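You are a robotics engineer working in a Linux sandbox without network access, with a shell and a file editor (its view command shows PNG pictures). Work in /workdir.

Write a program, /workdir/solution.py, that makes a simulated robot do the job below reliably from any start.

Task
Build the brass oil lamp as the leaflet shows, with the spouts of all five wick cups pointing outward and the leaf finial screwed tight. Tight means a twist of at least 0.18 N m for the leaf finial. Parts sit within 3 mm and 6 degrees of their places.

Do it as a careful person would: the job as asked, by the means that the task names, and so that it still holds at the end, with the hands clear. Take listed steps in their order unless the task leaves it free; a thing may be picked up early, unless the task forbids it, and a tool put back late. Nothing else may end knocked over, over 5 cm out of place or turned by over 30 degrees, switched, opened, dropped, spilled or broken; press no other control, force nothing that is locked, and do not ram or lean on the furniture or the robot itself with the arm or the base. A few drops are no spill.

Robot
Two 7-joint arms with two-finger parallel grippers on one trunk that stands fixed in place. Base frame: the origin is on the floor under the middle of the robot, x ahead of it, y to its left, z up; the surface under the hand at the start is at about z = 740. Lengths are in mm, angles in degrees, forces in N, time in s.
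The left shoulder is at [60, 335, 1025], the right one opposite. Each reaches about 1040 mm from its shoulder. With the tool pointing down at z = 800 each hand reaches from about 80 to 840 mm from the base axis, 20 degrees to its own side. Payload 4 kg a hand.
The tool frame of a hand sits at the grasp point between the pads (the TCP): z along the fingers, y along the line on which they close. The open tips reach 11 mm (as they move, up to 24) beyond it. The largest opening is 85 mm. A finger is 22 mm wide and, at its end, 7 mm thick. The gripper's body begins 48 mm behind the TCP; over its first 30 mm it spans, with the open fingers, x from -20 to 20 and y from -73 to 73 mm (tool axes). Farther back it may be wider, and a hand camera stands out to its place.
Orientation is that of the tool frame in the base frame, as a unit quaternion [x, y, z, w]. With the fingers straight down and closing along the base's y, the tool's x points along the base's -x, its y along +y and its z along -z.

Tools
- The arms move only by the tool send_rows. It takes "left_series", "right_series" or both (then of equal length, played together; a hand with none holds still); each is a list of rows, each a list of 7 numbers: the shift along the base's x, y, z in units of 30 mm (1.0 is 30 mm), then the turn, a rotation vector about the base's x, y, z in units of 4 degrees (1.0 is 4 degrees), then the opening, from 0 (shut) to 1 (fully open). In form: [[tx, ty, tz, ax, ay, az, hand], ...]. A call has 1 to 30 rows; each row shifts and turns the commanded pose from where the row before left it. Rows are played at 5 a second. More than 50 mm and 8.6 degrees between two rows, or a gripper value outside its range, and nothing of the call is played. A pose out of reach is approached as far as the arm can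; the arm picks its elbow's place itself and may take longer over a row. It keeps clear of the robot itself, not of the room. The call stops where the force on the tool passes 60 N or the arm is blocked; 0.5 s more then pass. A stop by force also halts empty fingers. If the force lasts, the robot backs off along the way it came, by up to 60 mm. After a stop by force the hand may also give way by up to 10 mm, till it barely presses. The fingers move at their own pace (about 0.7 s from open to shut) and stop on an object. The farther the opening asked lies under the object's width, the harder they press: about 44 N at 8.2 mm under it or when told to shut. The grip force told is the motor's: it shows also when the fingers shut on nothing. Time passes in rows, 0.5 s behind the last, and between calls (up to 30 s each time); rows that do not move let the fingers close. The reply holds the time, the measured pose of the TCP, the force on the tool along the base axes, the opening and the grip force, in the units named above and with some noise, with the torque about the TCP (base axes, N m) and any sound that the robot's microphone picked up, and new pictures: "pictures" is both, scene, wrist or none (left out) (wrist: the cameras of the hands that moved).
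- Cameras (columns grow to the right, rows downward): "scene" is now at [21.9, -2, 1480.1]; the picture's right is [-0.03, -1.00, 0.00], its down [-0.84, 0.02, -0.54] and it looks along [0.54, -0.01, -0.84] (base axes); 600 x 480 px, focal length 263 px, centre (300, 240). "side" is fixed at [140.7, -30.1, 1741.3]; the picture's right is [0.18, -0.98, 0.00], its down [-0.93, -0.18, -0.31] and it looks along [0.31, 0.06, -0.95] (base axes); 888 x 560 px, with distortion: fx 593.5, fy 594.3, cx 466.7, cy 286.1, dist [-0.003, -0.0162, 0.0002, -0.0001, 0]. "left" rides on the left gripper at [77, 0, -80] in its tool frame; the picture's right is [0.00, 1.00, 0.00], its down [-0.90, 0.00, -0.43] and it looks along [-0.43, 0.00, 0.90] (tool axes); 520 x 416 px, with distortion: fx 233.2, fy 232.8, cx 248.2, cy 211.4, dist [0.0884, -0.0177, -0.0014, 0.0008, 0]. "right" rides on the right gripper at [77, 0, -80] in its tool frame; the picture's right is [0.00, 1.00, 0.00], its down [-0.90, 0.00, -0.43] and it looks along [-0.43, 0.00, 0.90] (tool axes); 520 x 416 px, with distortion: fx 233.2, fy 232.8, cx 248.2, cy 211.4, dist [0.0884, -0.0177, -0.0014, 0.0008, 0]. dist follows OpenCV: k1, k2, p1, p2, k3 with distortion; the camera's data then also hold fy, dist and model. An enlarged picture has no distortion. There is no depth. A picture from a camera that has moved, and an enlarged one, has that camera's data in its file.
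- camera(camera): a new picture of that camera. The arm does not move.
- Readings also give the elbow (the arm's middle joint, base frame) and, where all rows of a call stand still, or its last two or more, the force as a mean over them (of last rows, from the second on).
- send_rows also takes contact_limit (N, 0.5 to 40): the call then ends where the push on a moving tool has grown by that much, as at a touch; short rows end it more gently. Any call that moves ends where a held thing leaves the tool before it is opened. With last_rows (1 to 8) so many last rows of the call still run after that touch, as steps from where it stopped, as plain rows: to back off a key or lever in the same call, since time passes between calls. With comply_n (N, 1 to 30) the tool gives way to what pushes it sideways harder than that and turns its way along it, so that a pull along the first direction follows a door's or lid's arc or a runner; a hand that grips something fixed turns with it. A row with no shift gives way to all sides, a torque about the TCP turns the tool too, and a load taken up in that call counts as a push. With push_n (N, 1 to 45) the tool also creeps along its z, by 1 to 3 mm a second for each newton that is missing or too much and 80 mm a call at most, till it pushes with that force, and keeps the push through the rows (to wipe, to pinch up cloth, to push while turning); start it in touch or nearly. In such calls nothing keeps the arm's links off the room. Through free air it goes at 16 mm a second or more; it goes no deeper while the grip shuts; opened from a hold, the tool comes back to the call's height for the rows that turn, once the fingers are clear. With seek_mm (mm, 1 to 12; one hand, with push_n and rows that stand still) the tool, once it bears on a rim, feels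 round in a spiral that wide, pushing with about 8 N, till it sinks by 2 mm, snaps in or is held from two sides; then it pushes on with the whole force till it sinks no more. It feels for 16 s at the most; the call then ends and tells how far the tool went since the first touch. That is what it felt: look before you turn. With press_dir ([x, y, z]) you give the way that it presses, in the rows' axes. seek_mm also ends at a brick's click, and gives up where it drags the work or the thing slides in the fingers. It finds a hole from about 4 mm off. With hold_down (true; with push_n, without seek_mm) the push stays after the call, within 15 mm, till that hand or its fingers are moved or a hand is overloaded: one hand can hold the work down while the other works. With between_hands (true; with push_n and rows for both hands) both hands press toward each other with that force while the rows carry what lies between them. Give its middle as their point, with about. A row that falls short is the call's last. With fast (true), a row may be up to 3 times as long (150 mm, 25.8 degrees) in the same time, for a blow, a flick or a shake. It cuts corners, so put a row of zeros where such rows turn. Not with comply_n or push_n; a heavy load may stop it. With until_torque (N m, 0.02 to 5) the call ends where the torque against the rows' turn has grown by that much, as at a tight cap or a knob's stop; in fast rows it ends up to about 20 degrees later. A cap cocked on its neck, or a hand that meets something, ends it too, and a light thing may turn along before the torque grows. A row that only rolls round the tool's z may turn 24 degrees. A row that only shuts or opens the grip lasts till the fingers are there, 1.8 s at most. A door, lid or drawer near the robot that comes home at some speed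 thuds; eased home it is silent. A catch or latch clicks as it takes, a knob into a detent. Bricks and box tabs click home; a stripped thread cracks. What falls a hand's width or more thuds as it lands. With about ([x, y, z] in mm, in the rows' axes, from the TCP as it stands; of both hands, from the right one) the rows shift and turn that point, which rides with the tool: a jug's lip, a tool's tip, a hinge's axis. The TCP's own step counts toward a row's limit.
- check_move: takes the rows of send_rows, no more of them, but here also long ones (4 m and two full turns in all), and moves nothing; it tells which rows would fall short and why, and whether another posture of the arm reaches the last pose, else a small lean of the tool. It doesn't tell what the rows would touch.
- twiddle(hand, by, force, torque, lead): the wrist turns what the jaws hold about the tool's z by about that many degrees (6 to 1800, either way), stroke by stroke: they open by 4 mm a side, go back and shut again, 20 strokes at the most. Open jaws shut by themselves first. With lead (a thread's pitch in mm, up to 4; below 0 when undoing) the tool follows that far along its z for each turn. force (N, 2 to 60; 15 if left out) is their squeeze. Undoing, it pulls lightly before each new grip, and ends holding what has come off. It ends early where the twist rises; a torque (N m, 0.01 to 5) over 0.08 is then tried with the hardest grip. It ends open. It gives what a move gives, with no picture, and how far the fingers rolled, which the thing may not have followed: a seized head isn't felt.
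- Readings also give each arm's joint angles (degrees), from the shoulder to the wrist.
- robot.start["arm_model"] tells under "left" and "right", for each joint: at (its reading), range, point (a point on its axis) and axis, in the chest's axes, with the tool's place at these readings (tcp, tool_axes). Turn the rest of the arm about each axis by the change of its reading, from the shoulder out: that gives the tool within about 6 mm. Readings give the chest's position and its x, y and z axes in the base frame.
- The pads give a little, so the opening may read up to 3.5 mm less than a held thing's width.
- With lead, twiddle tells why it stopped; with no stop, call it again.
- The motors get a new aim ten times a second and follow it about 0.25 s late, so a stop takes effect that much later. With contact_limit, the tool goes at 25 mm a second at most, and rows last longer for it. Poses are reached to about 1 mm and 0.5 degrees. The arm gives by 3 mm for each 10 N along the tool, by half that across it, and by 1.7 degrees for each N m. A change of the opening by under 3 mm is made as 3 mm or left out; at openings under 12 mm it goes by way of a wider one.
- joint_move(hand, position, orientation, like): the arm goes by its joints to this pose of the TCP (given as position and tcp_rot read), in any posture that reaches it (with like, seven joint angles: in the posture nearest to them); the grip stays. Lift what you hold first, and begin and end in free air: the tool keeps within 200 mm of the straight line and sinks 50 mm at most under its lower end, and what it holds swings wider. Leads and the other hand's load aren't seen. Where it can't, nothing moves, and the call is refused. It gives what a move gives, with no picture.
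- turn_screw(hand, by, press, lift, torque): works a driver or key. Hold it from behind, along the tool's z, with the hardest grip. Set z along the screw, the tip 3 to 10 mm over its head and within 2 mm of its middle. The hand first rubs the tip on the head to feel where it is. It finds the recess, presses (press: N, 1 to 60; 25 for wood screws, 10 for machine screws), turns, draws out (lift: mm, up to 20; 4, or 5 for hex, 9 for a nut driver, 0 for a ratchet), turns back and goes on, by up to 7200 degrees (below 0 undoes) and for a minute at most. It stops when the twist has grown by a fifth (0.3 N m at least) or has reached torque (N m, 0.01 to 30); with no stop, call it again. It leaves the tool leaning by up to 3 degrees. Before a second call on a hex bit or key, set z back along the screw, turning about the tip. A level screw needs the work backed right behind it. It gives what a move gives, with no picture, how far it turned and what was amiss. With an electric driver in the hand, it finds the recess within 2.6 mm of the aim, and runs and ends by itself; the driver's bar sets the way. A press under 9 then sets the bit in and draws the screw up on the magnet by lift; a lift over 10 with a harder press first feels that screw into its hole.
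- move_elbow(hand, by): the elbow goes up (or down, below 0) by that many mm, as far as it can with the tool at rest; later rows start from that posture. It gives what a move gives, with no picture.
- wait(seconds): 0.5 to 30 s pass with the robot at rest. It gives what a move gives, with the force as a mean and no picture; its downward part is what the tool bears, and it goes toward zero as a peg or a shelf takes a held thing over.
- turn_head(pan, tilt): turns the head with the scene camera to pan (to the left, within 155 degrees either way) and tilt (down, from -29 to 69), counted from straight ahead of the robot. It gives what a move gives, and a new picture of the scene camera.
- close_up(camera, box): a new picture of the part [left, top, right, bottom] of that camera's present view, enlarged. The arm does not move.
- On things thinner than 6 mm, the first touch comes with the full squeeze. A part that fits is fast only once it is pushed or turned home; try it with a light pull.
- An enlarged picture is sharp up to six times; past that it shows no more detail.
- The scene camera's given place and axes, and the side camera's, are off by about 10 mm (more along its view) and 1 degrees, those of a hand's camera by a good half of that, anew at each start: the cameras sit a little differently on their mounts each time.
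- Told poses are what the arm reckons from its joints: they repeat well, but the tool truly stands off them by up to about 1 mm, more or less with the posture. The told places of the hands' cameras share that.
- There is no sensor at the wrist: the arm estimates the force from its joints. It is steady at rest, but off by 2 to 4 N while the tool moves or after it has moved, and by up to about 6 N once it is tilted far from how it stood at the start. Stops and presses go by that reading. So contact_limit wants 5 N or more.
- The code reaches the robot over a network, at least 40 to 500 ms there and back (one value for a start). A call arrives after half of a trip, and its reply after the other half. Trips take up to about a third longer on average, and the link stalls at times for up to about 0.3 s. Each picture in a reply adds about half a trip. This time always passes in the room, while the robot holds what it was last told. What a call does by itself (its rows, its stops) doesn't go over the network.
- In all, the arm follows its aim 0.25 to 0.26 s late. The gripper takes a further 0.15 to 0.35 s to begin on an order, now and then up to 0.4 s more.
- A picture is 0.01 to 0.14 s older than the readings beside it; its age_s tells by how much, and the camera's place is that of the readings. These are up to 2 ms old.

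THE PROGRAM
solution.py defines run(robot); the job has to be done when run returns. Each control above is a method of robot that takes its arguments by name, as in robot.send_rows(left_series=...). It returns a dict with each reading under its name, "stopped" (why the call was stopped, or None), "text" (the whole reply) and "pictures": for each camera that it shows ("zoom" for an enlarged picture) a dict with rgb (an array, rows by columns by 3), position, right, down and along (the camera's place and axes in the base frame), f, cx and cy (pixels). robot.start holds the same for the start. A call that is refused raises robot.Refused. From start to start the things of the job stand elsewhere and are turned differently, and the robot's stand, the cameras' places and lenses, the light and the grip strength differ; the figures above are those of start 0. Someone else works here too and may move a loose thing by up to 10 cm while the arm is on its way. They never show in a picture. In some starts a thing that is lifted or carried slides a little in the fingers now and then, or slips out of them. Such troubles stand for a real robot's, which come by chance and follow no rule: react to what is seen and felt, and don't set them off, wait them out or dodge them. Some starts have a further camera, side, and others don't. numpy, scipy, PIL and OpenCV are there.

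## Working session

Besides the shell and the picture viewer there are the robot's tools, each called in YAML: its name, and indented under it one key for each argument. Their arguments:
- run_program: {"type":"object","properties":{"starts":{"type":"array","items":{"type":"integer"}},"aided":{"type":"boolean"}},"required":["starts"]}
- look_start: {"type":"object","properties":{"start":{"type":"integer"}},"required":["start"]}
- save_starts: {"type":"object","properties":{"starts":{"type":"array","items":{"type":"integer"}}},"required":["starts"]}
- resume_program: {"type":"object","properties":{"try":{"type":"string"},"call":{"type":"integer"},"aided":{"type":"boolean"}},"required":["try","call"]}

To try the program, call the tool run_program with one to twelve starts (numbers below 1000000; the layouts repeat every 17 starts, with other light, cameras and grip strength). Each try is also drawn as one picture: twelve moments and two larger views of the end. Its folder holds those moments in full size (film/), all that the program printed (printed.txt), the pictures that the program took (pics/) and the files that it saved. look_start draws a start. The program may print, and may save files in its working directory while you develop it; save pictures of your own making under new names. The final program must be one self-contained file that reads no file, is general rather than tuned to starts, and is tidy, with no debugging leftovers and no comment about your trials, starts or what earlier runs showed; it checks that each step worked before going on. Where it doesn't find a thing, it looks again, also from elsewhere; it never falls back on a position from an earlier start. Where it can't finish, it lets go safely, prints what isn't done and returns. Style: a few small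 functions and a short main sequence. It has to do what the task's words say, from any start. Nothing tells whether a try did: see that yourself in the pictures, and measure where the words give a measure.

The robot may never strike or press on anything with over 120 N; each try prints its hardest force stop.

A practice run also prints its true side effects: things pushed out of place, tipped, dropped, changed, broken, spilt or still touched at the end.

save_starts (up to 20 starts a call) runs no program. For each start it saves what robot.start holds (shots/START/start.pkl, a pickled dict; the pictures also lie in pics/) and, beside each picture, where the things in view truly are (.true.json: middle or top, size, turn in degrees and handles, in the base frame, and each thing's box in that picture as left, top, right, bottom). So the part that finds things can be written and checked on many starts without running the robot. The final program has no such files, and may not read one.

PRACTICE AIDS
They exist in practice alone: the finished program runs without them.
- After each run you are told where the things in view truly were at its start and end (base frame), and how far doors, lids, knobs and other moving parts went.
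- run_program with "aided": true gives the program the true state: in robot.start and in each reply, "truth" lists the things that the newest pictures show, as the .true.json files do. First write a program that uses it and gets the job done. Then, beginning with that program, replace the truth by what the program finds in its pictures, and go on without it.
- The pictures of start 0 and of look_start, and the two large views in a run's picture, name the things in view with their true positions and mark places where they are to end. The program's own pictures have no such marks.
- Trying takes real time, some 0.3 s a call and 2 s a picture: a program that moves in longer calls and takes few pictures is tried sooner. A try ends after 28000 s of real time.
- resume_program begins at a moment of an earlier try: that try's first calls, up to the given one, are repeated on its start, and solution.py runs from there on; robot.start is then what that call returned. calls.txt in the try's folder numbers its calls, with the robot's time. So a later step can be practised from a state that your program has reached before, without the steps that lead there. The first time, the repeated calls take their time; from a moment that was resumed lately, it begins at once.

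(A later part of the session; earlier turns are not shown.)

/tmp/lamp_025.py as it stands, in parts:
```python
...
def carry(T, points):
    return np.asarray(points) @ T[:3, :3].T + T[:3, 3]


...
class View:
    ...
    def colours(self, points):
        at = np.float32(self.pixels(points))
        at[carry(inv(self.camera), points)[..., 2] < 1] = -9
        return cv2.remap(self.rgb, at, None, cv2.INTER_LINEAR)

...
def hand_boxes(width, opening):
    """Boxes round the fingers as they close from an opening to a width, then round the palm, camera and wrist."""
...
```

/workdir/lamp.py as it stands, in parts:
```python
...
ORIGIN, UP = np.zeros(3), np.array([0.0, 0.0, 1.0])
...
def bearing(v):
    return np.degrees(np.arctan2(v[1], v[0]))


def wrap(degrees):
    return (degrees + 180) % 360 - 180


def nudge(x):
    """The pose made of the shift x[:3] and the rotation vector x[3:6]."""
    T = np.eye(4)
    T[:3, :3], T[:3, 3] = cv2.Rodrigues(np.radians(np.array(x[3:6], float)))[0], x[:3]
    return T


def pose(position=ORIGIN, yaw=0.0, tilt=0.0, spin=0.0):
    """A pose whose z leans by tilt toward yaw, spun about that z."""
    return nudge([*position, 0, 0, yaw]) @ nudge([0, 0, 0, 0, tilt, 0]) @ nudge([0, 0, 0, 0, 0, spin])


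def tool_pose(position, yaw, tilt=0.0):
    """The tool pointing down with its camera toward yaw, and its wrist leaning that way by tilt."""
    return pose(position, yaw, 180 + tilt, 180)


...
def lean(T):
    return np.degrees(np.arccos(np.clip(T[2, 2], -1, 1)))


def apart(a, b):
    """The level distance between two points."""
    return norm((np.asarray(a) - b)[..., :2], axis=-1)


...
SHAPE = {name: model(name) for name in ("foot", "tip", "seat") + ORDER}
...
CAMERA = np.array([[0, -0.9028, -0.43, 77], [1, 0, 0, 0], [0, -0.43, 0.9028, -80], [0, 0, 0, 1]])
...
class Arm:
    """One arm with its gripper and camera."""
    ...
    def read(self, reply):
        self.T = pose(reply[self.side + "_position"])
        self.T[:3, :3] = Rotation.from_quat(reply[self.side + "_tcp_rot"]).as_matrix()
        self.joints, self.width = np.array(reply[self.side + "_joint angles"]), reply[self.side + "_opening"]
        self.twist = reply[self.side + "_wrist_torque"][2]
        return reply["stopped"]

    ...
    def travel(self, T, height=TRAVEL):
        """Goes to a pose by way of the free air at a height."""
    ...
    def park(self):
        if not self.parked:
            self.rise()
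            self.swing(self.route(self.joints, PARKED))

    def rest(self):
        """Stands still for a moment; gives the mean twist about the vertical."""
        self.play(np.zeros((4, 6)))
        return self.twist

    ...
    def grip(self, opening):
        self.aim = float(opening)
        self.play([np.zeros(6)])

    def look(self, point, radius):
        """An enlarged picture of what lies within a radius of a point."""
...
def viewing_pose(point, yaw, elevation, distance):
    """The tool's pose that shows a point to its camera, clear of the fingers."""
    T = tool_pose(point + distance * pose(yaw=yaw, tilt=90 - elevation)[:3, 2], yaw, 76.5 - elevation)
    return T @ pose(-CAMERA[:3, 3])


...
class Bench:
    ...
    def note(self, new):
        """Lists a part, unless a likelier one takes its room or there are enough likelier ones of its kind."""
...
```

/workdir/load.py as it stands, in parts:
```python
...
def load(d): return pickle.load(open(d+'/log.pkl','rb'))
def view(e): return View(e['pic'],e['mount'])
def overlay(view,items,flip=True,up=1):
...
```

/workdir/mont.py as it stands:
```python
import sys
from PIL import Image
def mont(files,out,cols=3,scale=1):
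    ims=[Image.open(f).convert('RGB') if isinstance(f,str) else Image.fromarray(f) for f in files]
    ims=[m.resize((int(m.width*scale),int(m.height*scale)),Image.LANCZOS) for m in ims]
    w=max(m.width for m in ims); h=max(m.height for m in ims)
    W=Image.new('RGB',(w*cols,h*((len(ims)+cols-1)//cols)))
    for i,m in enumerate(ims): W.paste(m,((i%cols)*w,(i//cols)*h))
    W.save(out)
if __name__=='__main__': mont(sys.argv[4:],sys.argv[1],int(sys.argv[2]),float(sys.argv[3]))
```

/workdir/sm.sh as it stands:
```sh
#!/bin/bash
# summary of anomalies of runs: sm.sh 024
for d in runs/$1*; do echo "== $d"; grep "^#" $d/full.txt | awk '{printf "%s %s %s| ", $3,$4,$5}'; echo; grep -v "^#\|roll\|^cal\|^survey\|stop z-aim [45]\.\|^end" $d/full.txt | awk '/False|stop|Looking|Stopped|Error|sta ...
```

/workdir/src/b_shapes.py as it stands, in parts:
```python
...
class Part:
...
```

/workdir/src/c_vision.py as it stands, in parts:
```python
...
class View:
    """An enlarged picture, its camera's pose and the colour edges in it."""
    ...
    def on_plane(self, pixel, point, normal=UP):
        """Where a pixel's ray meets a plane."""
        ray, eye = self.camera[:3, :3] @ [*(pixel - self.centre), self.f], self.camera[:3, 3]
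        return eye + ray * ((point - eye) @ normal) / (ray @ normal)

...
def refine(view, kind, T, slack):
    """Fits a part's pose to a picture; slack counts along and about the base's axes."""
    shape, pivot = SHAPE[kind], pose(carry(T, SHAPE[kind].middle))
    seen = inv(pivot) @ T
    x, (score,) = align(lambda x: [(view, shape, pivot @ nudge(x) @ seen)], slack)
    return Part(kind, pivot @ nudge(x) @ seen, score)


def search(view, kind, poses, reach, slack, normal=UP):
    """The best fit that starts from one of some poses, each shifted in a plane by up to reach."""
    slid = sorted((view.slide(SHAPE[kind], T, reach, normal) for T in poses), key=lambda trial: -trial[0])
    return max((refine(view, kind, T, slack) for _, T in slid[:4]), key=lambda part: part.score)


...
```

```bash
cd /workdir; ./sm.sh 026
```

```text
== runs/026_start71
bead/0 lU(-12,-12) c10| tall/0 lS(33,33) c8| bracket/0 lS(33,33) c11| cup/0 rS(0,-0) c3| cup/3 lS(-3,-0) c4| cup/0 lS(0,-0) c1| cup/1 rS(23,24) c9| cup/4 rS(-8,-12) c3| cup/0 lS(-0,-0) c6| short/1 lS(32,33) c6| saucer/0 lS(0,-0) c1| bead/0 lS(-0,-0) c10| finial/98 rU(30,-68) c21| finial/99 lL(-10,-12) c34| finial/101 rU(33,-68) c19| 
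 loc[52] False cup 0.79 l0.0 err[ 2.6  3.9 -0.1] t0 y-45.0
 lamp[82] 0.48 [594.8  99.1] err[-1.2  1.1  0. ] t0 y151.0
Looking again, as the leaf finial is no longer where it was.
 lamp[113] 0.43 [596.2  98.6] err[0.2 0.6 0. ] t0 y151.0
 lamp[142] 0.43 [595.9  98.5] err[-0.1  0.5  0. ] t0 y151.0
 lamp[170] 0.42 [595.6  98.6] err[-0.4  0.6  0. ] t0 y151.0
Stopped, as no leaf finial could be fitted. Not fitted: leaf finial
== runs/026_start75
tall/90 rL(0,-0) c9| tall/90 rU(33,-57) c13| finial/100 rL(-10,-2) c19| finial/101 rU(44,-57) c32| tall/0 rS(33,33) c7| bracket/0 lS(33,33) c12| cup/0 lS(0,-0) c1| cup/0 lS(0,-0) c4| cup/2 lS(-2,-0) c1| cup/3 rS(-3,-0) c3| cup/0 lS(-0,-0) c8| short/0 lS(33,33) c7| saucer/22 rS(-10,12) c12| bead/37 lS(21,57) c24| finial/0 lS(-0,-0) c2| 
 loc[49] False finial 0.79 l101.2 err[0.1 0.1 0.2] t101 y-99.0
 loc[52] False finial 0.61 l0.0 err[ 1.2 -1.  -0.9] t0 y-156.0
  tighten False
 screwed True -0.4 j[  24.6   31.3   -1.5   75.9    0.7   72.7 -121.9]
== runs/026_start76
cup/2 lU(-2,-0) c11| cup/65 lU(19,-45) c20| cup/65 rU(2,-63) c22| finial/103 rU(35,-68) c31| tall/0 lS(33,33) c9| bracket/0 lS(33,33) c12| cup/1 rS(-0,-0) c4| cup/1 lS(1,-0) c3| cup/0 lS(0,-0) c1| cup/0 lS(-0,-0) c4| cup/2 lS(2,-0) c2| cup/1 lS(1,-0) c4| cup/2 rS(14,12) c5| short/1 rS(34,33) c8| saucer/1 lS(1,-0) c4| bead/1 lS(-1,-0) c10| finial/0 rU(0,-0) c3| finial/0 lS(-0,-0) c4| 
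 loc[45] False cup 0.70 l65.2 err[1.3 3.  3.9] t65 y-62.0
 insp[63] False 0.76 d[0. 0. 0.] l1.2 yaw-3.2
Looking again, as the fingers shut to 0 mm on a width of 42 mm.
  tighten False
 screwed True 1.0 j[  24.    40.9   -3.7   58.8    3.    80.3 -113.3]
== runs/026_start77
bead/0 lU(-0,-0) c3| short/92 lL(-10,-10) c12| short/92 lU(24,-68) c15| tall/90 lL(0,-0) c11| tall/90 lU(33,-57) c16| finial/101 rL(21,12) c24| finial/97 rL(5,-0) c13| finial/101 lU(33,-68) c36| tall/0 lS(33,33) c8| bracket/0 lS(33,33) c10| cup/1 lS(-1,-0) c2| cup/1 lS(1,-0) c2| cup/1 lS(25,24) c5| cup/2 rS(-2,-0) c3| cup/3 rS(-2,-0) c4| cup/1 rS(1,-0) c2| cup/1 rU(25,24) c5| cup/0 lS(-12,-12) c11| short/0 lS(-33,-33) c7| saucer/0 lS(-0,-0) c4| bead/0 lS(-0,-0) c10| finial/0 lS(0,-0) c3| 
 hand[51] w24.0 0.48 d[-1.5 -1.3 -2.2 12.2  0.2 -0.4] l91.9 err[-0.7  2.2 -0.4] t94 y28.0
 loc[58] False finial 0.58 l0.0 err[ 0.7  1.3 -1.2] t0 y1.0
 insp[70] False 0.77 d[0. 0. 0.] l0.8 yaw-5.3
 insp[86] False 0.82 d[0. 0. 0.] l0.6 yaw-4.0
 screwed True -0.2 j[  33.2    9.4   -2.2  108.7    0.1   61.6 -127.8]
== runs/026_start78
cup/66 rU(-4,-68) c22| cup/64 rU(1,-63) c29| cup/65 rU(-2,-63) c24| finial/90 rU(-45,45) c33| finial/100 rL(-10,-2) c11| finial/101 lU(-56,45) c38| short/92 lL(10,10) c15| short/92 lU(29,-63) c17| tall/0 lS(33,33) c8| tall/0 rS(33,33) c8| bracket/0 lS(33,33) c12| cup/0 lS(-0,-0) c1| cup/2 lS(-1,-0) c2| cup/0 lS(0,-0) c1| cup/2 lS(-2,-0) c2| cup/1 rS(-1,-0) c4| short/0 rS(33,33) c6| saucer/0 lS(0,-0) c4| bead/0 lS(0,-0) c13| finial/0 lS(0,-0) c4| 
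 loc[37] False cup 0.59 l64.6 err[-1.1 -4.5  1.9] t65 y143.0
Looking again, as the fingers shut to 0 mm on a width of 26 mm.
 loc[79] False finial 0.76 l101.1 err[ 0.5 -0.4  0.4] t101 y162.0
 loc[82] False finial 0.62 l0.0 err[-0.8  0.5 -0. ] t0 y6.0
  stop z-aim 10.3 step1.0 F[-1.3 -0.3  2. ] stopped in row 8 (left hand): the force 
 down False 8.8 F[-1.3 -0.3  2. ]
Looking again, as the tall baluster slipped out of the fingers.
  stop z-aim 7.0 step1.0 F[-2.2  1.4  2.1] stopped in row 7 (left hand): the force 
 seated False 4.5 F[-2.2  1.4  2.1]
 screwed True 0.6 j[  24.7   30.8    0.9   76.8   -0.5   72.4 -113.3]
== runs/026_start79
cup/64 lL(5,4) c36| finial/101 rU(33,-68) c25| cup/63 rU(30,-33) c20| cup/65 rU(4,-57) c17| tall/90 lL(0,-0) c11| tall/90 lU(-57,33) c15| cup/65 lU(-6,-68) c18| cup/62 lU(-8,-68) c16| tall/0 lS(33,33) c8| bracket/0 lS(33,33) c13| cup/1 lS(1,-0) c3| cup/1 lS(1,-0) c2| cup/0 lS(0,-0) c1| cup/9 lS(-9,-0) c2| cup/0 lS(0,-0) c1| cup/0 lS(-0,-0) c1| cup/1 lU(25,24) c7| cup/0 lS(-0,-0) c2| cup/65 lS(-4,57) c24| cup/65 lS(-19,45) c31| cup/0 lS(-0,-0) c4| short/1 lS(32,33) c6| saucer/0 lS(-0,-0) c4| bead/0 lS(0,-0) c14| bead/179 rL(-66,24) c20| bead/90 rS(-22,68) c18| bead/179 rL(-67,24) c18| bead/90 lS(33,-57) c18| finial/1 rS(-1,-0) c5| 
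 loc[41] False cup 0.66 l64.8 err[5.3 1.  1.5] t65 y-68.0
 loc[51] False cup 0.59 l61.5 err[ 1.4 -1.8 -3.7] t62 y-105.0
 insp[66] False 0.81 d[0. 0. 0.] l0.9 yaw-4.8
 loc[75] False cup 0.83 l0.0 err[-5.5  0.1  0.1] t0 y95.0
Looking again, as the wick cup slipped out of the fingers.
  stop z-aim 2.6 step2 F[ 0.  -0.6 -0.9] stopped in row 4 (left hand): the force 
Looking again, as the lamp is not where it was.
 insp[179] False 0.73 d[0. 0. 0.] l0.2 yaw5.0
Looking again, as the fluted bead slipped out of the fingers.
 lamp[194] 0.47 [334.3 102.2] err[0.3 1.2 0. ] t0 y15.0
Looking again, as the fluted bead slipped out of the fingers.
 lamp[224] 0.50 [334.1 101.6] err[0.1 0.6 0. ] t0 y15.0
 lamp[250] 0.51 [333.8 101.7] err[-0.2  0.7  0. ] t0 y15.0
 screwed True 1.0 j[ 54.9  30.5  -3.3  77.2   0.9  72.5 141.3]
```

```bash
cd /workdir; cat load.py; cat ov.py; sed -n 285,440p runs/025_start75/calls.txt | awk '{printf "%s:%s:%s ", $1,$2,substr($4,1,4)}'; echo; cat runs/025_start75/pics/317_zoom.json
```

```text
import pickle,glob,numpy as np
from lamp import *
import harness
from mont import mont
def load(d): return pickle.load(open(d+'/log.pkl','rb'))
def view(e): return View(e['pic'],e['mount'])
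def overlay(view,items,flip=True,up=1):
    im=np.clip(view.rgb,0,255).astype(np.uint8)
    if up!=1: im=cv2.resize(im,None,fx=up,fy=up,interpolation=cv2.INTER_CUBIC)
    for shape,T in items:
        p,at,n=view.edges(shape,T)
        if not len(p): continue
        s,w=view.match(at,n,max(1.2,.3*view.scale(carry(T,shape.middle))))
        for a,ww in zip(at,w): cv2.circle(im,tuple(np.int32(((a+.5)*up-.5)*8)),8,(0,255,0) if ww>.4 else (0,80,255),-1,shift=3)
    return im[::-1,::-1].copy() if flip else im
def emulate(e,point,radius):
    base=e['pic']; v=view(e); q=carry(inv(v.camera),point); f=min(6*233.2,208*q[2]/radius)
    cx,cy=260-f*q[0]/q[2],208-f*q[1]/q[2]
    U,V=np.meshgrid(np.arange(520,dtype=np.float32),np.arange(416,dtype=np.float32)); X,Y=(U+.5-cx)/f,(V+.5-cy)/f
    out=None; best=np.zeros((416,520))
    for t in [base]+e['tiles']:
        u,w=np.float32(X*t['f']+t['cx']-.5),np.float32(Y*t['f']+t['cy']-.5)
        inner=np.minimum(np.minimum(u,519-u),np.minimum(w,415-w))
        if out is not None and not (inner>best).any(): continue
        src=t['rgb'] if t['f']<1.4*f else cv2.GaussianBlur(t['rgb'],(0,0),.4*t['f']/f)
        im=cv2.remap(src,u,w,cv2.INTER_CUBIC)
        if out is None: out=im; ref=im.astype(float); continue
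        ok=(inner>3)&(ref.max(2)<200)&(im.max(2)<200)
        if ok.sum()>200: im=np.uint8(np.clip(im*(ref[ok].mean()/im[ok].mean()),0,255))
        m=inner>best; out[m]=im[m]; best=np.maximum(best,inner)
    v=View(dict(base,rgb=out,f=f,cx=cx,cy=cy),e['mount']); v.raw=out; return v

def truth_pose(k,c,t):
    """rough pose from truth (lean direction unknown for slight tilts)"""
    T=pose(c,t['yaw']-90,t['tilt'],90 if k=='finial' else 0)
    if k=='cup' and t['tilt']==0: T=T@pose([-4,0,0])
    return T@pose(-SHAPE[k].middle)
def side(v,T,w,z0,z1,s=10,shape=None):
    C,A=v.camera[:3,3],v.camera[:3,:3]; O,ax=T[:3,3],T[:3,2]; u=unit(np.cross(ax,C-O))
    K=np.array([[v.f,0,v.centre[0]],[0,v.f,v.centre[1]],[0,0,1]]); M=K@A.T@np.c_[u/s,-ax/s,O-u*w+ax*z1-C]
    im=cv2.warpPerspective(np.uint8(v.rgb),M,(int(2*w*s),int((z1-z0)*s)),flags=cv2.WARP_INVERSE_MAP|cv2.INTER_CUBIC)
    if shape is not None:
        p,at,n=v.edges(shape,T); q=np.c_[at,np.ones(len(at))]@inv(M).T
        for a in q[:,:2]/q[:,2:]: cv2.circle(im,tuple(np.int32(a*8)),10,(0,255,255),-1,shift=3)
    for z in range(0,int(z1),5): cv2.putText(im,'-%d'%z,(0,int((z1-z)*s)+4),0,.4,(255,255,255),1)
    return im
X={'left':np.array([0.45,4.85,-7.15,-0.16,-0.67,-0.33]),'right':np.array([1.55,-2.2,-6.08,0.29,0.37,0.43])}
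def near(i):
    global NL
    if 'NL' not in globals(): NL=pickle.load(open('runs/007_start0/log.pkl','rb'))
    return View(NL[i],nudge(X[NL[i]['hand']]))
def multi(views,k,T,slack=(3,3,1.5,3,3,5)):
    x,f=align(lambda x:[(v,SHAPE[k],T@nudge(x)) for v in views],slack); return T@nudge(x),np.round(f,2)
"""python3 ov.py RUN i j k ... : overlays of the best fit on logged looks"""
import sys
from load import *
d=glob.glob('runs/'+sys.argv[1]+'*')[0]; L=load(d)['log']; ims=[]
for a in sys.argv[2:]:
    e=L[int(a)]; v=view(e); v.fingers=e['T'],hand_boxes(max(e['width']-3,4.5),e['width'])[:6]
    f=max(e['fits'],key=lambda f:f[2]) if e['fits'] else None
    im=overlay(v,[(SHAPE[f[0]],f[1])] if f else [])
    cv2.putText(im,f"{a} {f and f[0]} {f and round(f[2],2)}",(5,20),0,.7,(255,255,0),2); ims.append(im)
mont(ims,'pics/ov.png',min(3,len(ims)))
285:686.6:send 286:687.7:send 287:688.7:send 288:691.3:send 289:693.3:send 290:695.1:send 291:697.1:send 292:700.7:join 293:702.4:send 294:702.7:clos 295:704.0:clos 296:705.5:send 297:708.1:send 298:710.9:send 299:713.2:send 300:715.2:send 301:717.1:send 302:717.4:clos 303:720.6:send 304:722.2:send 305:725.3:join 306:727.6:send 307:727.9:clos 308:731.6:send 309:734.0:send 310:736.5:send 311:738.7:join 312:739.1:clos 313:739.7:clos 314:740.3:clos 315:743.8:join 316:744.2:clos 317:745.0:clos 318:745.7:clos 319:746.5:clos 320:747.2:clos 321:748.0:clos 322:756.1:join 323:756.4:clos 324:757.0:clos 325:758.9:clos 326:760.9:clos 327:763.0:clos 328:765.2:clos 329:769.5:join 330:769.9:clos 331:770.4:clos 332:774.5:join 333:774.9:clos 334:775.4:clos 335:777.5:clos 336:779.6:clos 337:781.6:clos 338:783.7:clos 339:785.6:clos 340:787.5:clos 341:793.2:join 342:798.0:join 343:798.3:clos 344:798.9:clos 345:800.7:clos 346:802.5:clos 347:804.4:clos 348:806.7:clos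 349:817.6:join 350:817.9:clos 351:818.5:clos 352:824.9:clos 353:826.9:clos 354:828.7:clos 355:830.7:clos 356:832.6:clos 357:834.6:clos 358:841.3:clos 359:847.7:clos 360:852.1:join 361:852.5:clos 362:853.0:clos 363:854.8:clos 364:856.8:clos 365:862.1:clos 366:863.8:clos 367:869.8:clos 368:882.2:join 369:888.9:join 370:889.2:clos 371:889.8:clos 372:896.3:clos 373:901.6:clos 374:907.6:clos 375:914.0:clos 376:921.5:join 377:921.9:clos 378:922.4:clos 379:928.1:clos 380:930.1:clos 381:932.2:clos 382:948.0:join 383:949.3:send 384:949.6:clos 385:950.1:clos 386:956.0:clos 387:962.4:clos 388:968.3:clos 389:979.2:join 390:979.6:clos 391:980.1:clos 392:982.4:clos 393:984.5:clos 394:990.2:clos 395:992.4:clos 396:994.2:clos 397:996.3:clos 398:998.1:clos 399:1005.5:join 400:1005.8:clos 401:1006.4:clos 402:1012.4:clos 403:1017.6:clos 404:1022.4:clos 405:1024.1:clos 406:1026.0:clos 407:1027.8:clos 408:1035.1:send 409:1040.5:join 410:1042.8:send 411:1043.1:clos 412:1046.7:send 413:1047.7:send 414:1050.4:send 415:1052.0:send 416:1053.8:send 417:1066.7:join 418:1067.7:send 419:1069.3:send 420:1069.7:clos 421:1071.3:send 422:1073.4:send 423:1075.4:send 424:1076.8:send 425:1078.7:send 426:1079.0:clos 427:1085.8:send 428:1088.0:send 429:1101.8:join 430:1104.1:send 431:1104.4:clos 432:1108.5:send 433:1112.0:join 434:1112.3:clos 435:1112.9:clos 436:1116.5:join 437:1116.8:clos 438:1117.5:clos 439:1118.2:clos 440:1119.0:clos 
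{"position": [396.8, 125.7, 1088.9], "right": [0.1428, 0.9898, -0.0039], "down": [0.8931, -0.1272, 0.4315], "along": [0.4266, -0.0651, -0.9021], "f": 1404.2, "cx": 237.1, "cy": 487.1, "age_s": 0.028}
```

```bash
cd /workdir; cat > t9.py <<'EOF'
from load import *
L=load('runs/026_start71')['log']
np.set_printoptions(precision=1,suppress=True,linewidth=160)
for i,e in enumerate(L):
    fs=[f for f in e['fits'] if f[0]=='finial']
    if fs:
        f=max(fs,key=lambda f:f[2])
        if f[2]>0.33 and apart(Part('finial',f[1]).middle,np.array([354,-165,0]))<30:
            print(i,e['side'],e['n'],'r',e['radius'],'pt',e['point'],'d',round(norm((e['T']@CAMERA)[:3,3]-e['point'])),f'{f[2]:.2f}',Part('finial',f[1]).middle,f'l{lean(f[1]):.0f} b{bearing(f[1][:3,2]):.0f} roll{np.degrees(np.arcsin(f[1][2,0])):.0f}')
EOF
python3 t9.py
```

```text
31 right 49 r 65 pt [ 355.3 -178.   762. ] d 412 0.44 [ 352.5 -165.3  745.9] l98 b84 roll-20
103 right 339 r 65 pt [ 354.9 -180.5  762. ] d 412 0.45 [ 357.7 -164.6  755. ] l98 b89 roll-21
111 right 350 r 53.0 pt [ 357.7 -164.6  755. ] d 150 0.41 [ 352.9 -163.5  751.3] l96 b87 roll7
133 right 382 r 65 pt [ 355.1 -178.9  762. ] d 411 0.44 [ 352.7 -165.5  747.3] l99 b86 roll-19
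162 right 419 r 65 pt [ 354.7 -179.3  762. ] d 412 0.45 [ 352.7 -165.3  747. ] l100 b86 roll-19
189 right 454 r 65 pt [ 354.9 -177.9  762. ] d 411 0.46 [ 353.3 -165.5  747.8] l99 b86 roll-19
197 left 466 r 53.0 pt [ 353.3 -165.5  747.8] d 201 0.76 [ 353.9 -164.1  750.2] l95 b82 roll-29
```

```bash
cd /workdir; cat > pure.py <<'EOF'
"""pictures of a pure run by call number; mounts from a dev run of the same start"""
from load import *
import json,os
from PIL import Image
np.set_printoptions(precision=1,suppress=True,linewidth=160)
def zooms(run):
    calls=[int(l.split()[0]) for l in open(f'runs/{run}/calls.txt') if 'close_up' in l]
    files=sorted(glob.glob(f'runs/{run}/pics/*_zoom.png'),key=lambda f:int(os.path.basename(f).split('_')[0]))
    return dict(zip(calls,files))
def pic(f):
    p=json.load(open(f[:-4]+'.json')); p['rgb']=np.array(Image.open(f).convert('RGB')); return p
def state(run): return pickle.load(open(max(glob.glob(f'runs/{run}/state*.pkl'),key=lambda f:int(f.split('state')[-1][:-4])),'rb'))
EOF
cat > t10.py <<'EOF'
from pure import *
Z=zooms('025_start75'); st=state('026_start75'); ims=[]
foot=st['foot'][:3,3]; print(foot)
for c in (294,302,307,316,317,318,319,320,321,411,420,426,431):
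    p=pic(Z[c]); best=None
    for m in (0,1):
        v=View(p,st['arms'][m][0]); 
        centre=v.on_plane(v.size/2,np.array([0,0,849.]))
        T=pose([*centre[:2],835],0)
        cup=search(v,'cup',[T@pose(spin=s) for s in range(0,360,10)],12,(2,2,3,2,2,3))
        if best is None or cup.score>best[0].score: best=cup,v,m
        print(c,m,f'{cup.score:.2f}',cup.T[:3,3],f'l{lean(cup.T):.1f} yaw {wrap(bearing(cup.T[:3,0])-bearing(cup.T[:3,3]-foot)):.1f}', 'cam',v.camera[:3,3],v.camera[:3,2]*100)
    im=overlay(best[1],[(SHAPE['cup'],best[0].T)]); cv2.putText(im,str(c),(5,20),0,.7,(255,255,0),2); ims.append(im)
mont([ims[i] for i in (0,1,2,9,10,11)],'pics/ov.png',3)
EOF
python3 t10.py
```

```text
[529.  105.2 750. ]
294 0 0.26 [504.8  78.8 836.7] l2.5 yaw -135.0 cam [ 641.2  169.4 1083.6] [-38.3 -19.8 -90.2]
294 1 0.19 [487.8  89.1 838.4] l1.0 yaw -143.8 cam [ 640.9  167.9 1095.4] [-38.9 -19.5 -90. ]
302 0 0.86 [583.7 134.3 835.3] l0.4 yaw 0.6 cam [ 645.4  174.2 1012.6] [-37.6 -21.  -90.3]
302 1 0.64 [579.6 131.  842.9] l3.7 yaw -2.1 cam [ 645.1  172.7 1024.4] [-38.1 -20.7 -90.1]
307 0 0.06 [404.7 143.5 834.1] l0.4 yaw -132.9 cam [394.  208.2 874.8] [-21.8 -82.2 -52.6]
307 1 0.24 [364.9 159.1 834.7] l2.6 yaw -41.9 cam [396.6 213.3 885.2] [-22.4 -82.3 -52.3]
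316 0 0.32 [523.9  99.6 830. ] l3.6 yaw 31.3 cam [ 601.8  110.4 1144.9] [-43.5  -0.3 -90.1]
316 1 0.33 [520.9 100.2 838.4] l3.6 yaw 47.2 cam [ 600.9  109.3 1156.7] [-43.8   0.2 -89.9]
317 0 0.88 [573.7  62.9 835.5] l0.9 yaw 0.6 cam [ 601.7  110.5 1145.1] [-43.4  -0.3 -90.1]
317 1 0.88 [571.7  64.  846.9] l0.4 yaw 1.4 cam [ 600.8  109.4 1156.9] [-43.8   0.2 -89.9]
318 0 0.90 [583.4 135.4 835.8] l0.9 yaw 0.0 cam [ 601.7  110.5 1145. ] [-43.5  -0.3 -90.1]
318 1 0.90 [581.1 136.6 847.7] l1.2 yaw -1.8 cam [ 600.8  109.4 1156.8] [-43.8   0.2 -89.9]
319 0 0.89 [518.  166.4 835.6] l0.7 yaw -0.4 cam [ 601.8  110.5 1145. ] [-43.5  -0.3 -90.1]
319 1 0.80 [515.1 167.2 847.4] l1.2 yaw -6.1 cam [ 600.9  109.4 1156.8] [-43.8   0.2 -89.9]
320 0 0.90 [467.8 113.1 835.4] l0.4 yaw 7.3 cam [ 601.7  110.5 1145. ] [-43.5  -0.3 -90.1]
320 1 0.57 [455.8 114.2 833.4] l4.7 yaw 7.0 cam [ 600.8  109.4 1156.8] [-43.8   0.2 -89.9]
321 0 0.90 [502.8  49.7 835.5] l0.4 yaw -0.8 cam [ 601.8  110.5 1145. ] [-43.5  -0.3 -90.1]
321 1 0.90 [500.6  50.5 846.9] l0.6 yaw 1.6 cam [ 600.9  109.4 1156.8] [-43.8   0.2 -89.9]
411 0 0.14 [378.5 120.3 833.3] l1.1 yaw 92.8 cam [402.5 165.4 929.9] [-21.2 -36.7 -90.6]
411 1 0.18 [376.9 138.  833.2] l1.8 yaw -92.0 cam [403.  164.  941.8] [-21.8 -36.7 -90.4]
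420 0 0.20 [ 376.  -108.7  834.8] l0.5 yaw 129.2 cam [301.4 -99.5 928.4] [ 41.8 -11.  -90.2]
420 1 0.21 [ 376.1 -108.   834.3] l1.2 yaw -82.9 cam [302.6 -98.7 940.2] [ 42.  -11.6 -90. ]
426 0 0.10 [ 329.1 -107.6  831.2] l1.7 yaw 151.8 cam [298.8 -99.9 927.4] [ 42.4 -11.1 -89.9]
426 1 0.11 [ 333.3 -102.3  827.4] l2.1 yaw 4.2 cam [299.9 -99.  939.2] [ 42.6 -11.7 -89.7]
431 0 0.19 [297.  197.6 835.9] l1.5 yaw -69.8 cam [299.9 233.  900. ] [-17.6 -64.6 -74.3]
431 1 0.20 [302.2 199.  835.7] l1.5 yaw -68.8 cam [305.3 235.5 910.3] [-17.9 -65.  -73.9]
```

```bash
cd /workdir
cat > solution.py <<'EOF'
import sys; sys.path.insert(0,"/workdir")
from lamp import *
import pickle
def run(robot):
    l,r=Arm(robot,'left'),Arm(robot,'right'); out=[]
    r.park()
    P=np.array([450,120,1000.])
    for yaw in (90,0):
        l.travel(tool_pose(P,yaw))
        r.travel(viewing_pose(P+90*UP,-90,15,400),1100) if yaw==90 else None
        for o in (85,56,41,20,0) if yaw==90 else (41,):
            l.grip(o); l.rest()
            p=robot.close_up(camera='right',box=[100,60,420,316])['pictures']['zoom']
            v=r.look(P+90*UP,130)
            out.append((o,l.T,l.width,v))
    pickle.dump(out,open('hand.pkl','wb'))
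EOF
```

```text
(no output)
```

run_program:
  starts: [75]
  aided: true

```text
start 75: the program ran to its end; ended at 60 s after 31 calls; force stops 0; side effects: none; picture: runs/027_start75/film.png
truly, at the start (base frame, mm): oil lamp foot middle [528.0, 106.0, 847.0], turned -118.0 degrees; tall baluster middle [695.0, -18.0, 756.0], turned -108.0 degrees; five-armed bracket middle [604.0, 423.0, 760.0], turned 180.0 degrees; short baluster middle [368.0, 100.0, 770.0], turned 88.0 degrees; copper drip saucer middle [639.0, -116.0, 762.0], turned 40.0 degrees; fluted bead middle [371.0, 456.0, 752.0], turned -166.0 degrees; spouted wick cup middle [656.0, 228.0, 765.0], turned -131.0 degrees; spouted wick cup middle [415.0, -118.0, 765.0], turned -28.0 degrees; spouted wick cup middle [386.0, -234.0, 765.0], turned 27.0 degrees; spouted wick cup middle [508.0, -199.0, 765.0], turned 61.0 degrees; spouted wick cup middle [372.0, 269.0, 765.0], turned 26.0 degrees; leaf finial middle [346.0, -154.0, 758.0], turned 174.0 degrees; red felt board middle [504.0, 125.0, 745.0], turned -95.0 degrees
truly, at the end (base frame, mm): oil lamp foot middle [528.0, 106.0, 847.0], turned -118.0 degrees; tall baluster middle [695.0, -18.0, 756.0], turned -108.0 degrees; five-armed bracket middle [604.0, 423.0, 760.0], turned 180.0 degrees; short baluster middle [368.0, 100.0, 770.0], turned 88.0 degrees; copper drip saucer middle [639.0, -116.0, 762.0], turned 40.0 degrees; fluted bead middle [371.0, 456.0, 752.0], turned -166.0 degrees; spouted wick cup middle [656.0, 228.0, 765.0], turned -131.0 degrees; spouted wick cup middle [415.0, -118.0, 765.0], turned -28.0 degrees; spouted wick cup middle [386.0, -234.0, 765.0], turned 27.0 degrees; spouted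 wick cup middle [508.0, -199.0, 765.0], turned 61.0 degrees; spouted wick cup middle [372.0, 269.0, 765.0], turned 26.0 degrees; leaf finial middle [346.0, -154.0, 758.0], turned 174.0 degrees; red felt board middle [504.0, 125.0, 745.0], turned -95.0 degrees
```

```bash
cd /workdir; cp /tmp/lamp_025.py solution.py; cat > t11.py <<'EOF'
from load import *
out=pickle.load(open('runs/027_start75/hand.pkl','rb')); ims=[]; s=2.4
for o,T,w,v in out:
    # rectify on the tool's mid plane
    u,z=np.meshgrid(np.arange(-110,110,1/s),np.arange(-220,40,1/s))
    side=abs(T[1,1])>0.5
    P=np.dstack([u if side else 0*u,0*u if side else u,z])
    im=np.uint8(np.clip(v.colours(carry(T,P)),0,255))
    for b in hand_boxes(max(w,0.1),w):
        a=0 if side else 1
        cv2.rectangle(im,(int((b[0][a]+110)*s),int((b[0][2]+220)*s)),(int((b[1][a]+110)*s),int((b[1][2]+220)*s)),(0,255,0),1)
    for zz in range(-200,40,20): cv2.putText(im,str(zz),(0,int((zz+220)*s)+4),0,.4,(255,255,0),1)
    for yy in range(-80,101,20): cv2.putText(im,'|'+str(yy),(int((yy+110)*s)-1,im.shape[0]-5),0,.4,(255,255,0),1)
    cv2.putText(im,f'{w}',(60,20),0,.7,(255,255,0),2); ims.append(im)
mont(ims,'pics/ov.png',3)
EOF
python3 t11.py
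```

```text
(no output)
```

View /workdir/pics/ov.png

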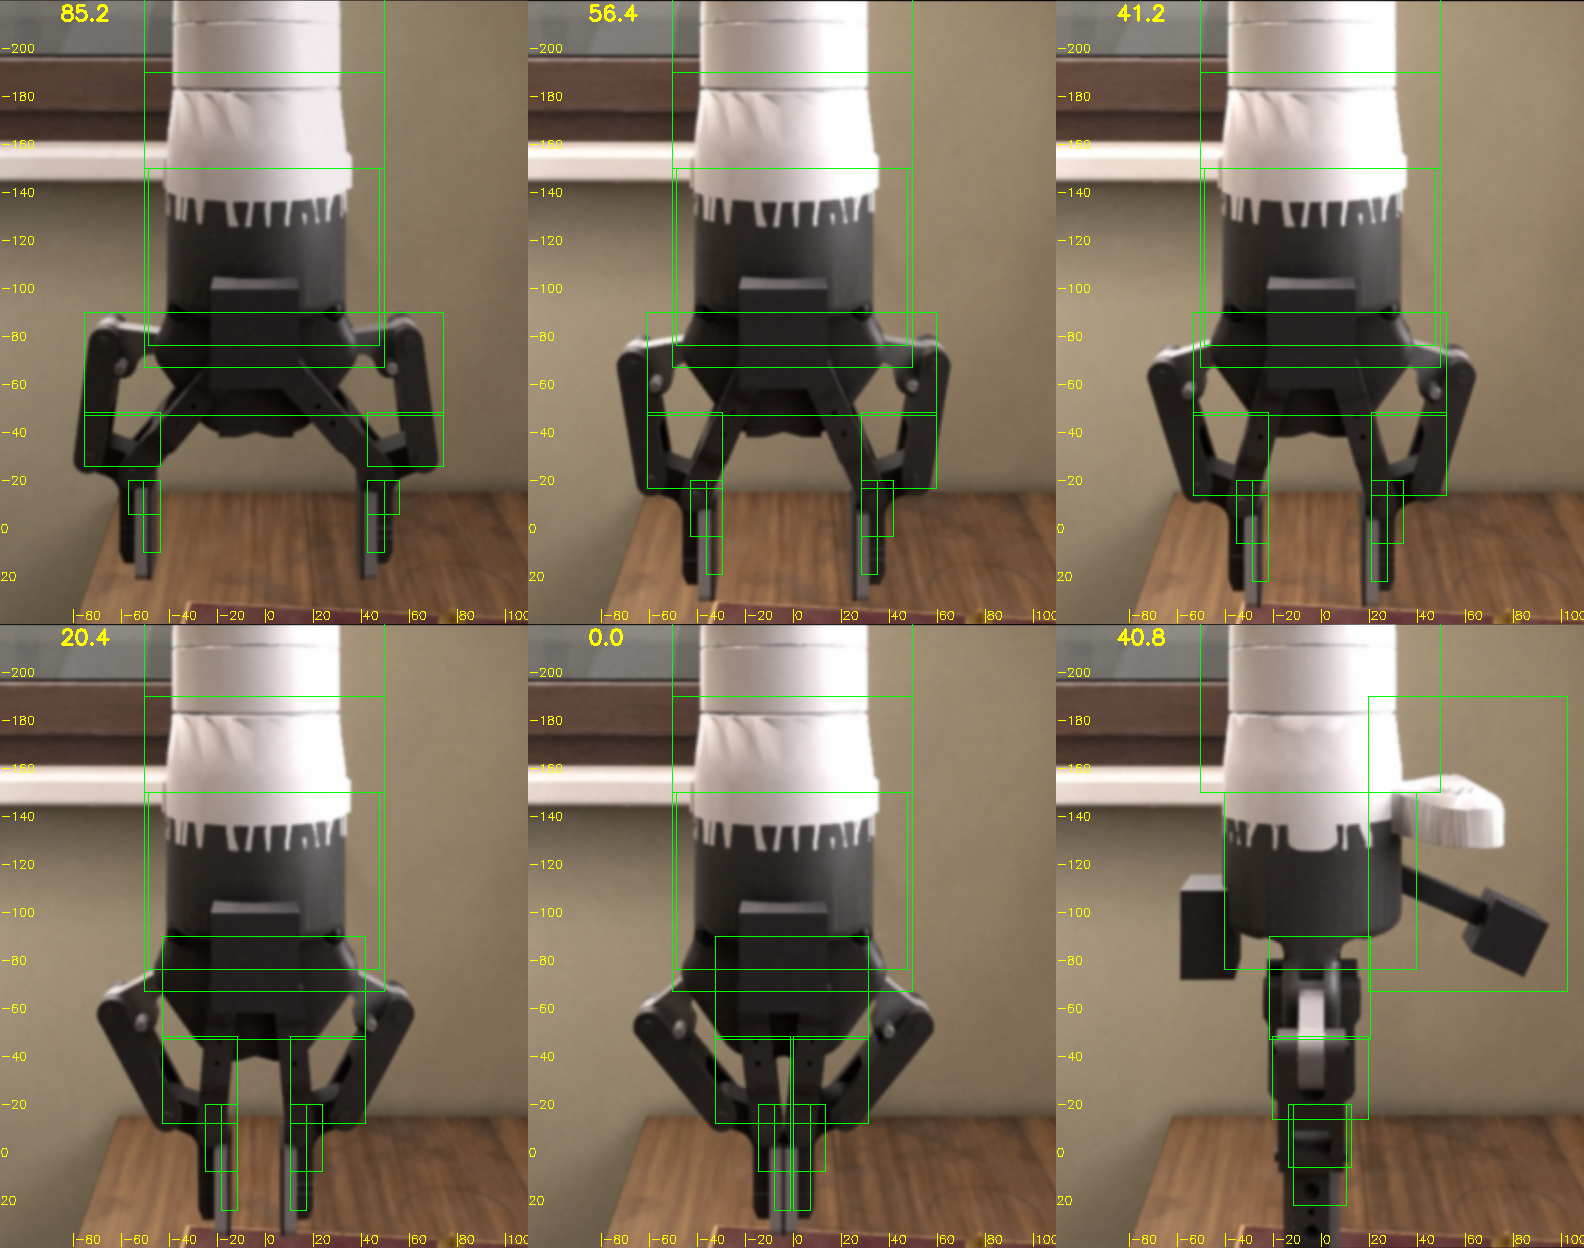

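```bash
cd /workdir; cat > t12.py <<'EOF'
import re,glob,numpy as np
from lamp import *
for d in sorted(glob.glob('runs/02[346]*')):
    txt=open(d+'/calls_full.txt').read().split('--- ')[1:]; out=[]
    for c in txt:
        for s in ('left','right'):
            m=re.search(s+r'_position: (\[.*?\])',c); q=re.search(s+r'_tcp_rot: (\[.*?\])',c); f=re.search(s+r'_ft_force: (\[.*?\])',c)
            if not m: continue
            T=pose(eval(m[1])); T[:3,:3]=Rotation.from_quat(eval(q[1])).as_matrix()
            p=carry(T,[[-56,16,-81],[-56,-16,-81]]); p=p[p[:,2].argmin()]
            if p[2]<752: out.append((round(p[2]),int(p[0]),int(p[1]),eval(f[1])[2]))
    if out: print(d[5:],sorted(out)[:1], len(out))
EOF
python3 t12.py
```

```text
023_start55 [(747, 499, -153, 4.2)] 2
023_start57 [(747, 529, 151, 2.7)] 3
024_start59 [(746, 718, -282, 0.6)] 2
024_start62 [(748, 422, -169, -0.8)] 2
024_start67 [(750, 484, 159, -3.6)] 2
026_start71 [(751, 488, -99, 0.1)] 2
026_start77 [(748, 524, 223, 1.6)] 2
026_start79 [(748, 372, -243, -0.4)] 2
```

```bash
cd /workdir; cp -r src /tmp/src_025; cat ed.py; cat mk.py; cat harness.py | head -40; cat > t13.py <<'EOF'
from load import *
import time
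np.set_printoptions(precision=1,suppress=True,linewidth=160)
def V(e):
    v=view(e); v.fingers=e['T'],hand_boxes(max(e['width']-3,4.5),e['width'])[:6]; return v
def polish(view,part,step=15):
    pivot=pose(SHAPE[part.kind].middle)
    turns=[pivot@nudge([0,0,0,*t])@inv(pivot) for t in step*np.vstack([np.eye(3),-np.eye(3),[0,0,0]])]
    for _ in range(4):
        trial=max((refine(view,part.kind,part.T@t,(3,3,3,6,6,6)) for t in turns),key=lambda p:p.score)
        if trial.score<part.score+0.02: break
        part=trial
    return part
if __name__=='__main__':
  L=load('runs/026_start71')['log']
  for i in (31,103,111,133,162,189,197):
    e=L[i]; f=max([f for f in e['fits'] if f[0]=='finial'],key=lambda f:f[2]); t=time.time()
    p=polish(V(e),Part('finial',f[1],f[2]))
    print(i,f'{f[2]:.2f} -> {p.score:.2f}',p.middle,f'l{lean(p.T):.0f} b{bearing(p.T[:3,2]):.0f} roll{np.degrees(np.arcsin(p.T[2,0])):.0f} {time.time()-t:.1f}s')
EOF
python3 t13.py; python3 ov.py 026_start71 31 111 197
```

```text
def sub(f,a,b):
    f='/workdir/src/'+[x for x in __import__('os').listdir('/workdir/src') if x.startswith(f)][0] if len(f)==1 else f
    s=open(f).read(); assert s.count(a)==1,(f,a,s.count(a)); open(f,'w').write(s.replace(a,b))
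import glob
open('/workdir/lamp.py','w').write('\n\n\n'.join(open(f).read().strip('\n') for f in sorted(glob.glob('/workdir/src/*.py')))+'\n')
"""dev only: logs calls"""
import pickle, time, traceback, numpy as np
NAMES={'copper drip saucer':'saucer','five-armed bracket':'bracket','fluted bead':'bead','leaf finial':'finial','oil lamp foot':'foot','short baluster':'short','spouted wick cup':'cup','tall baluster':'tall','leaflet':'leaflet','red felt board':'board'}
class Proxy:
    def __init__(s,robot):
        s._r=robot; s.start=robot.start; s.Refused=robot.Refused; s.calls=[]; s.last=robot.start; s.truth=[]; s.t=0; s._truth(robot.start)
    def _truth(s,r):
        for t in r.get('truth') or []:
            s.truth=[u for u in s.truth if not(u['name']==t['name'] and (t['name']!='spouted wick cup' or np.linalg.norm(np.subtract(u['centre'],t['centre']))<15))]+[t]
    def __getattr__(s,name):
        f=getattr(s._r,name)
        def call(**k):
            try: r=f(**k)
            except s.Refused as e:
                s.calls.append((name,k,None)); raise
            s.calls.append((name,k,r)); s.last=r; s.t=r.get('t',s.t); s._truth(r); return r
        return call
def things(truth): return [(NAMES.get(t['name'],t['name']),np.array(t['centre'],float),t) for t in truth]
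def compare(parts,truth,lamp):
    out=[]; used=set()
    for k,c,t in things(truth):
        if k in('leaflet','board','foot'): continue
        near=[p for p in parts if np.linalg.norm(p.middle[:2]-c[:2])<22]
        if not near: out.append(f'MISS {k} {c} t{t["tilt"]}'); continue
        for p in near:
            used.add(id(p))
            bad=p.kind!=k or abs(lamp.lean(p.T)-t['tilt'])>12
            out.append(('BAD ' if bad else '')+f'{k}/{t["tilt"]}:'+(f'{p.kind}/{lamp.lean(p.T):.0f}' if bad else '')+f'{p.score:.2f}')
    for p in parts:
        if id(p) not in used: out.append(f'FALSE {p.kind} {p.middle.round()} {p.score:.2f}')
    return ' '.join(out)
31 0.44 -> 0.67 [ 352.6 -164.   748.5] l94 b82 roll-33 0.2s
103 0.45 -> 0.45 [ 357.7 -164.6  755. ] l98 b89 roll-21 0.1s
111 0.41 -> 0.41 [ 352.9 -163.5  751.3] l96 b87 roll7 0.1s
133 0.44 -> 0.71 [ 352.6 -164.1  749.1] l95 b82 roll-30 0.3s
162 0.45 -> 0.70 [ 352.9 -163.8  749.4] l95 b82 roll-30 0.3s
189 0.46 -> 0.74 [ 353.1 -164.1  749.6] l95 b82 roll-30 0.4s
197 0.76 -> 0.76 [ 353.9 -164.1  750.2] l95 b82 roll-29 0.1s
```

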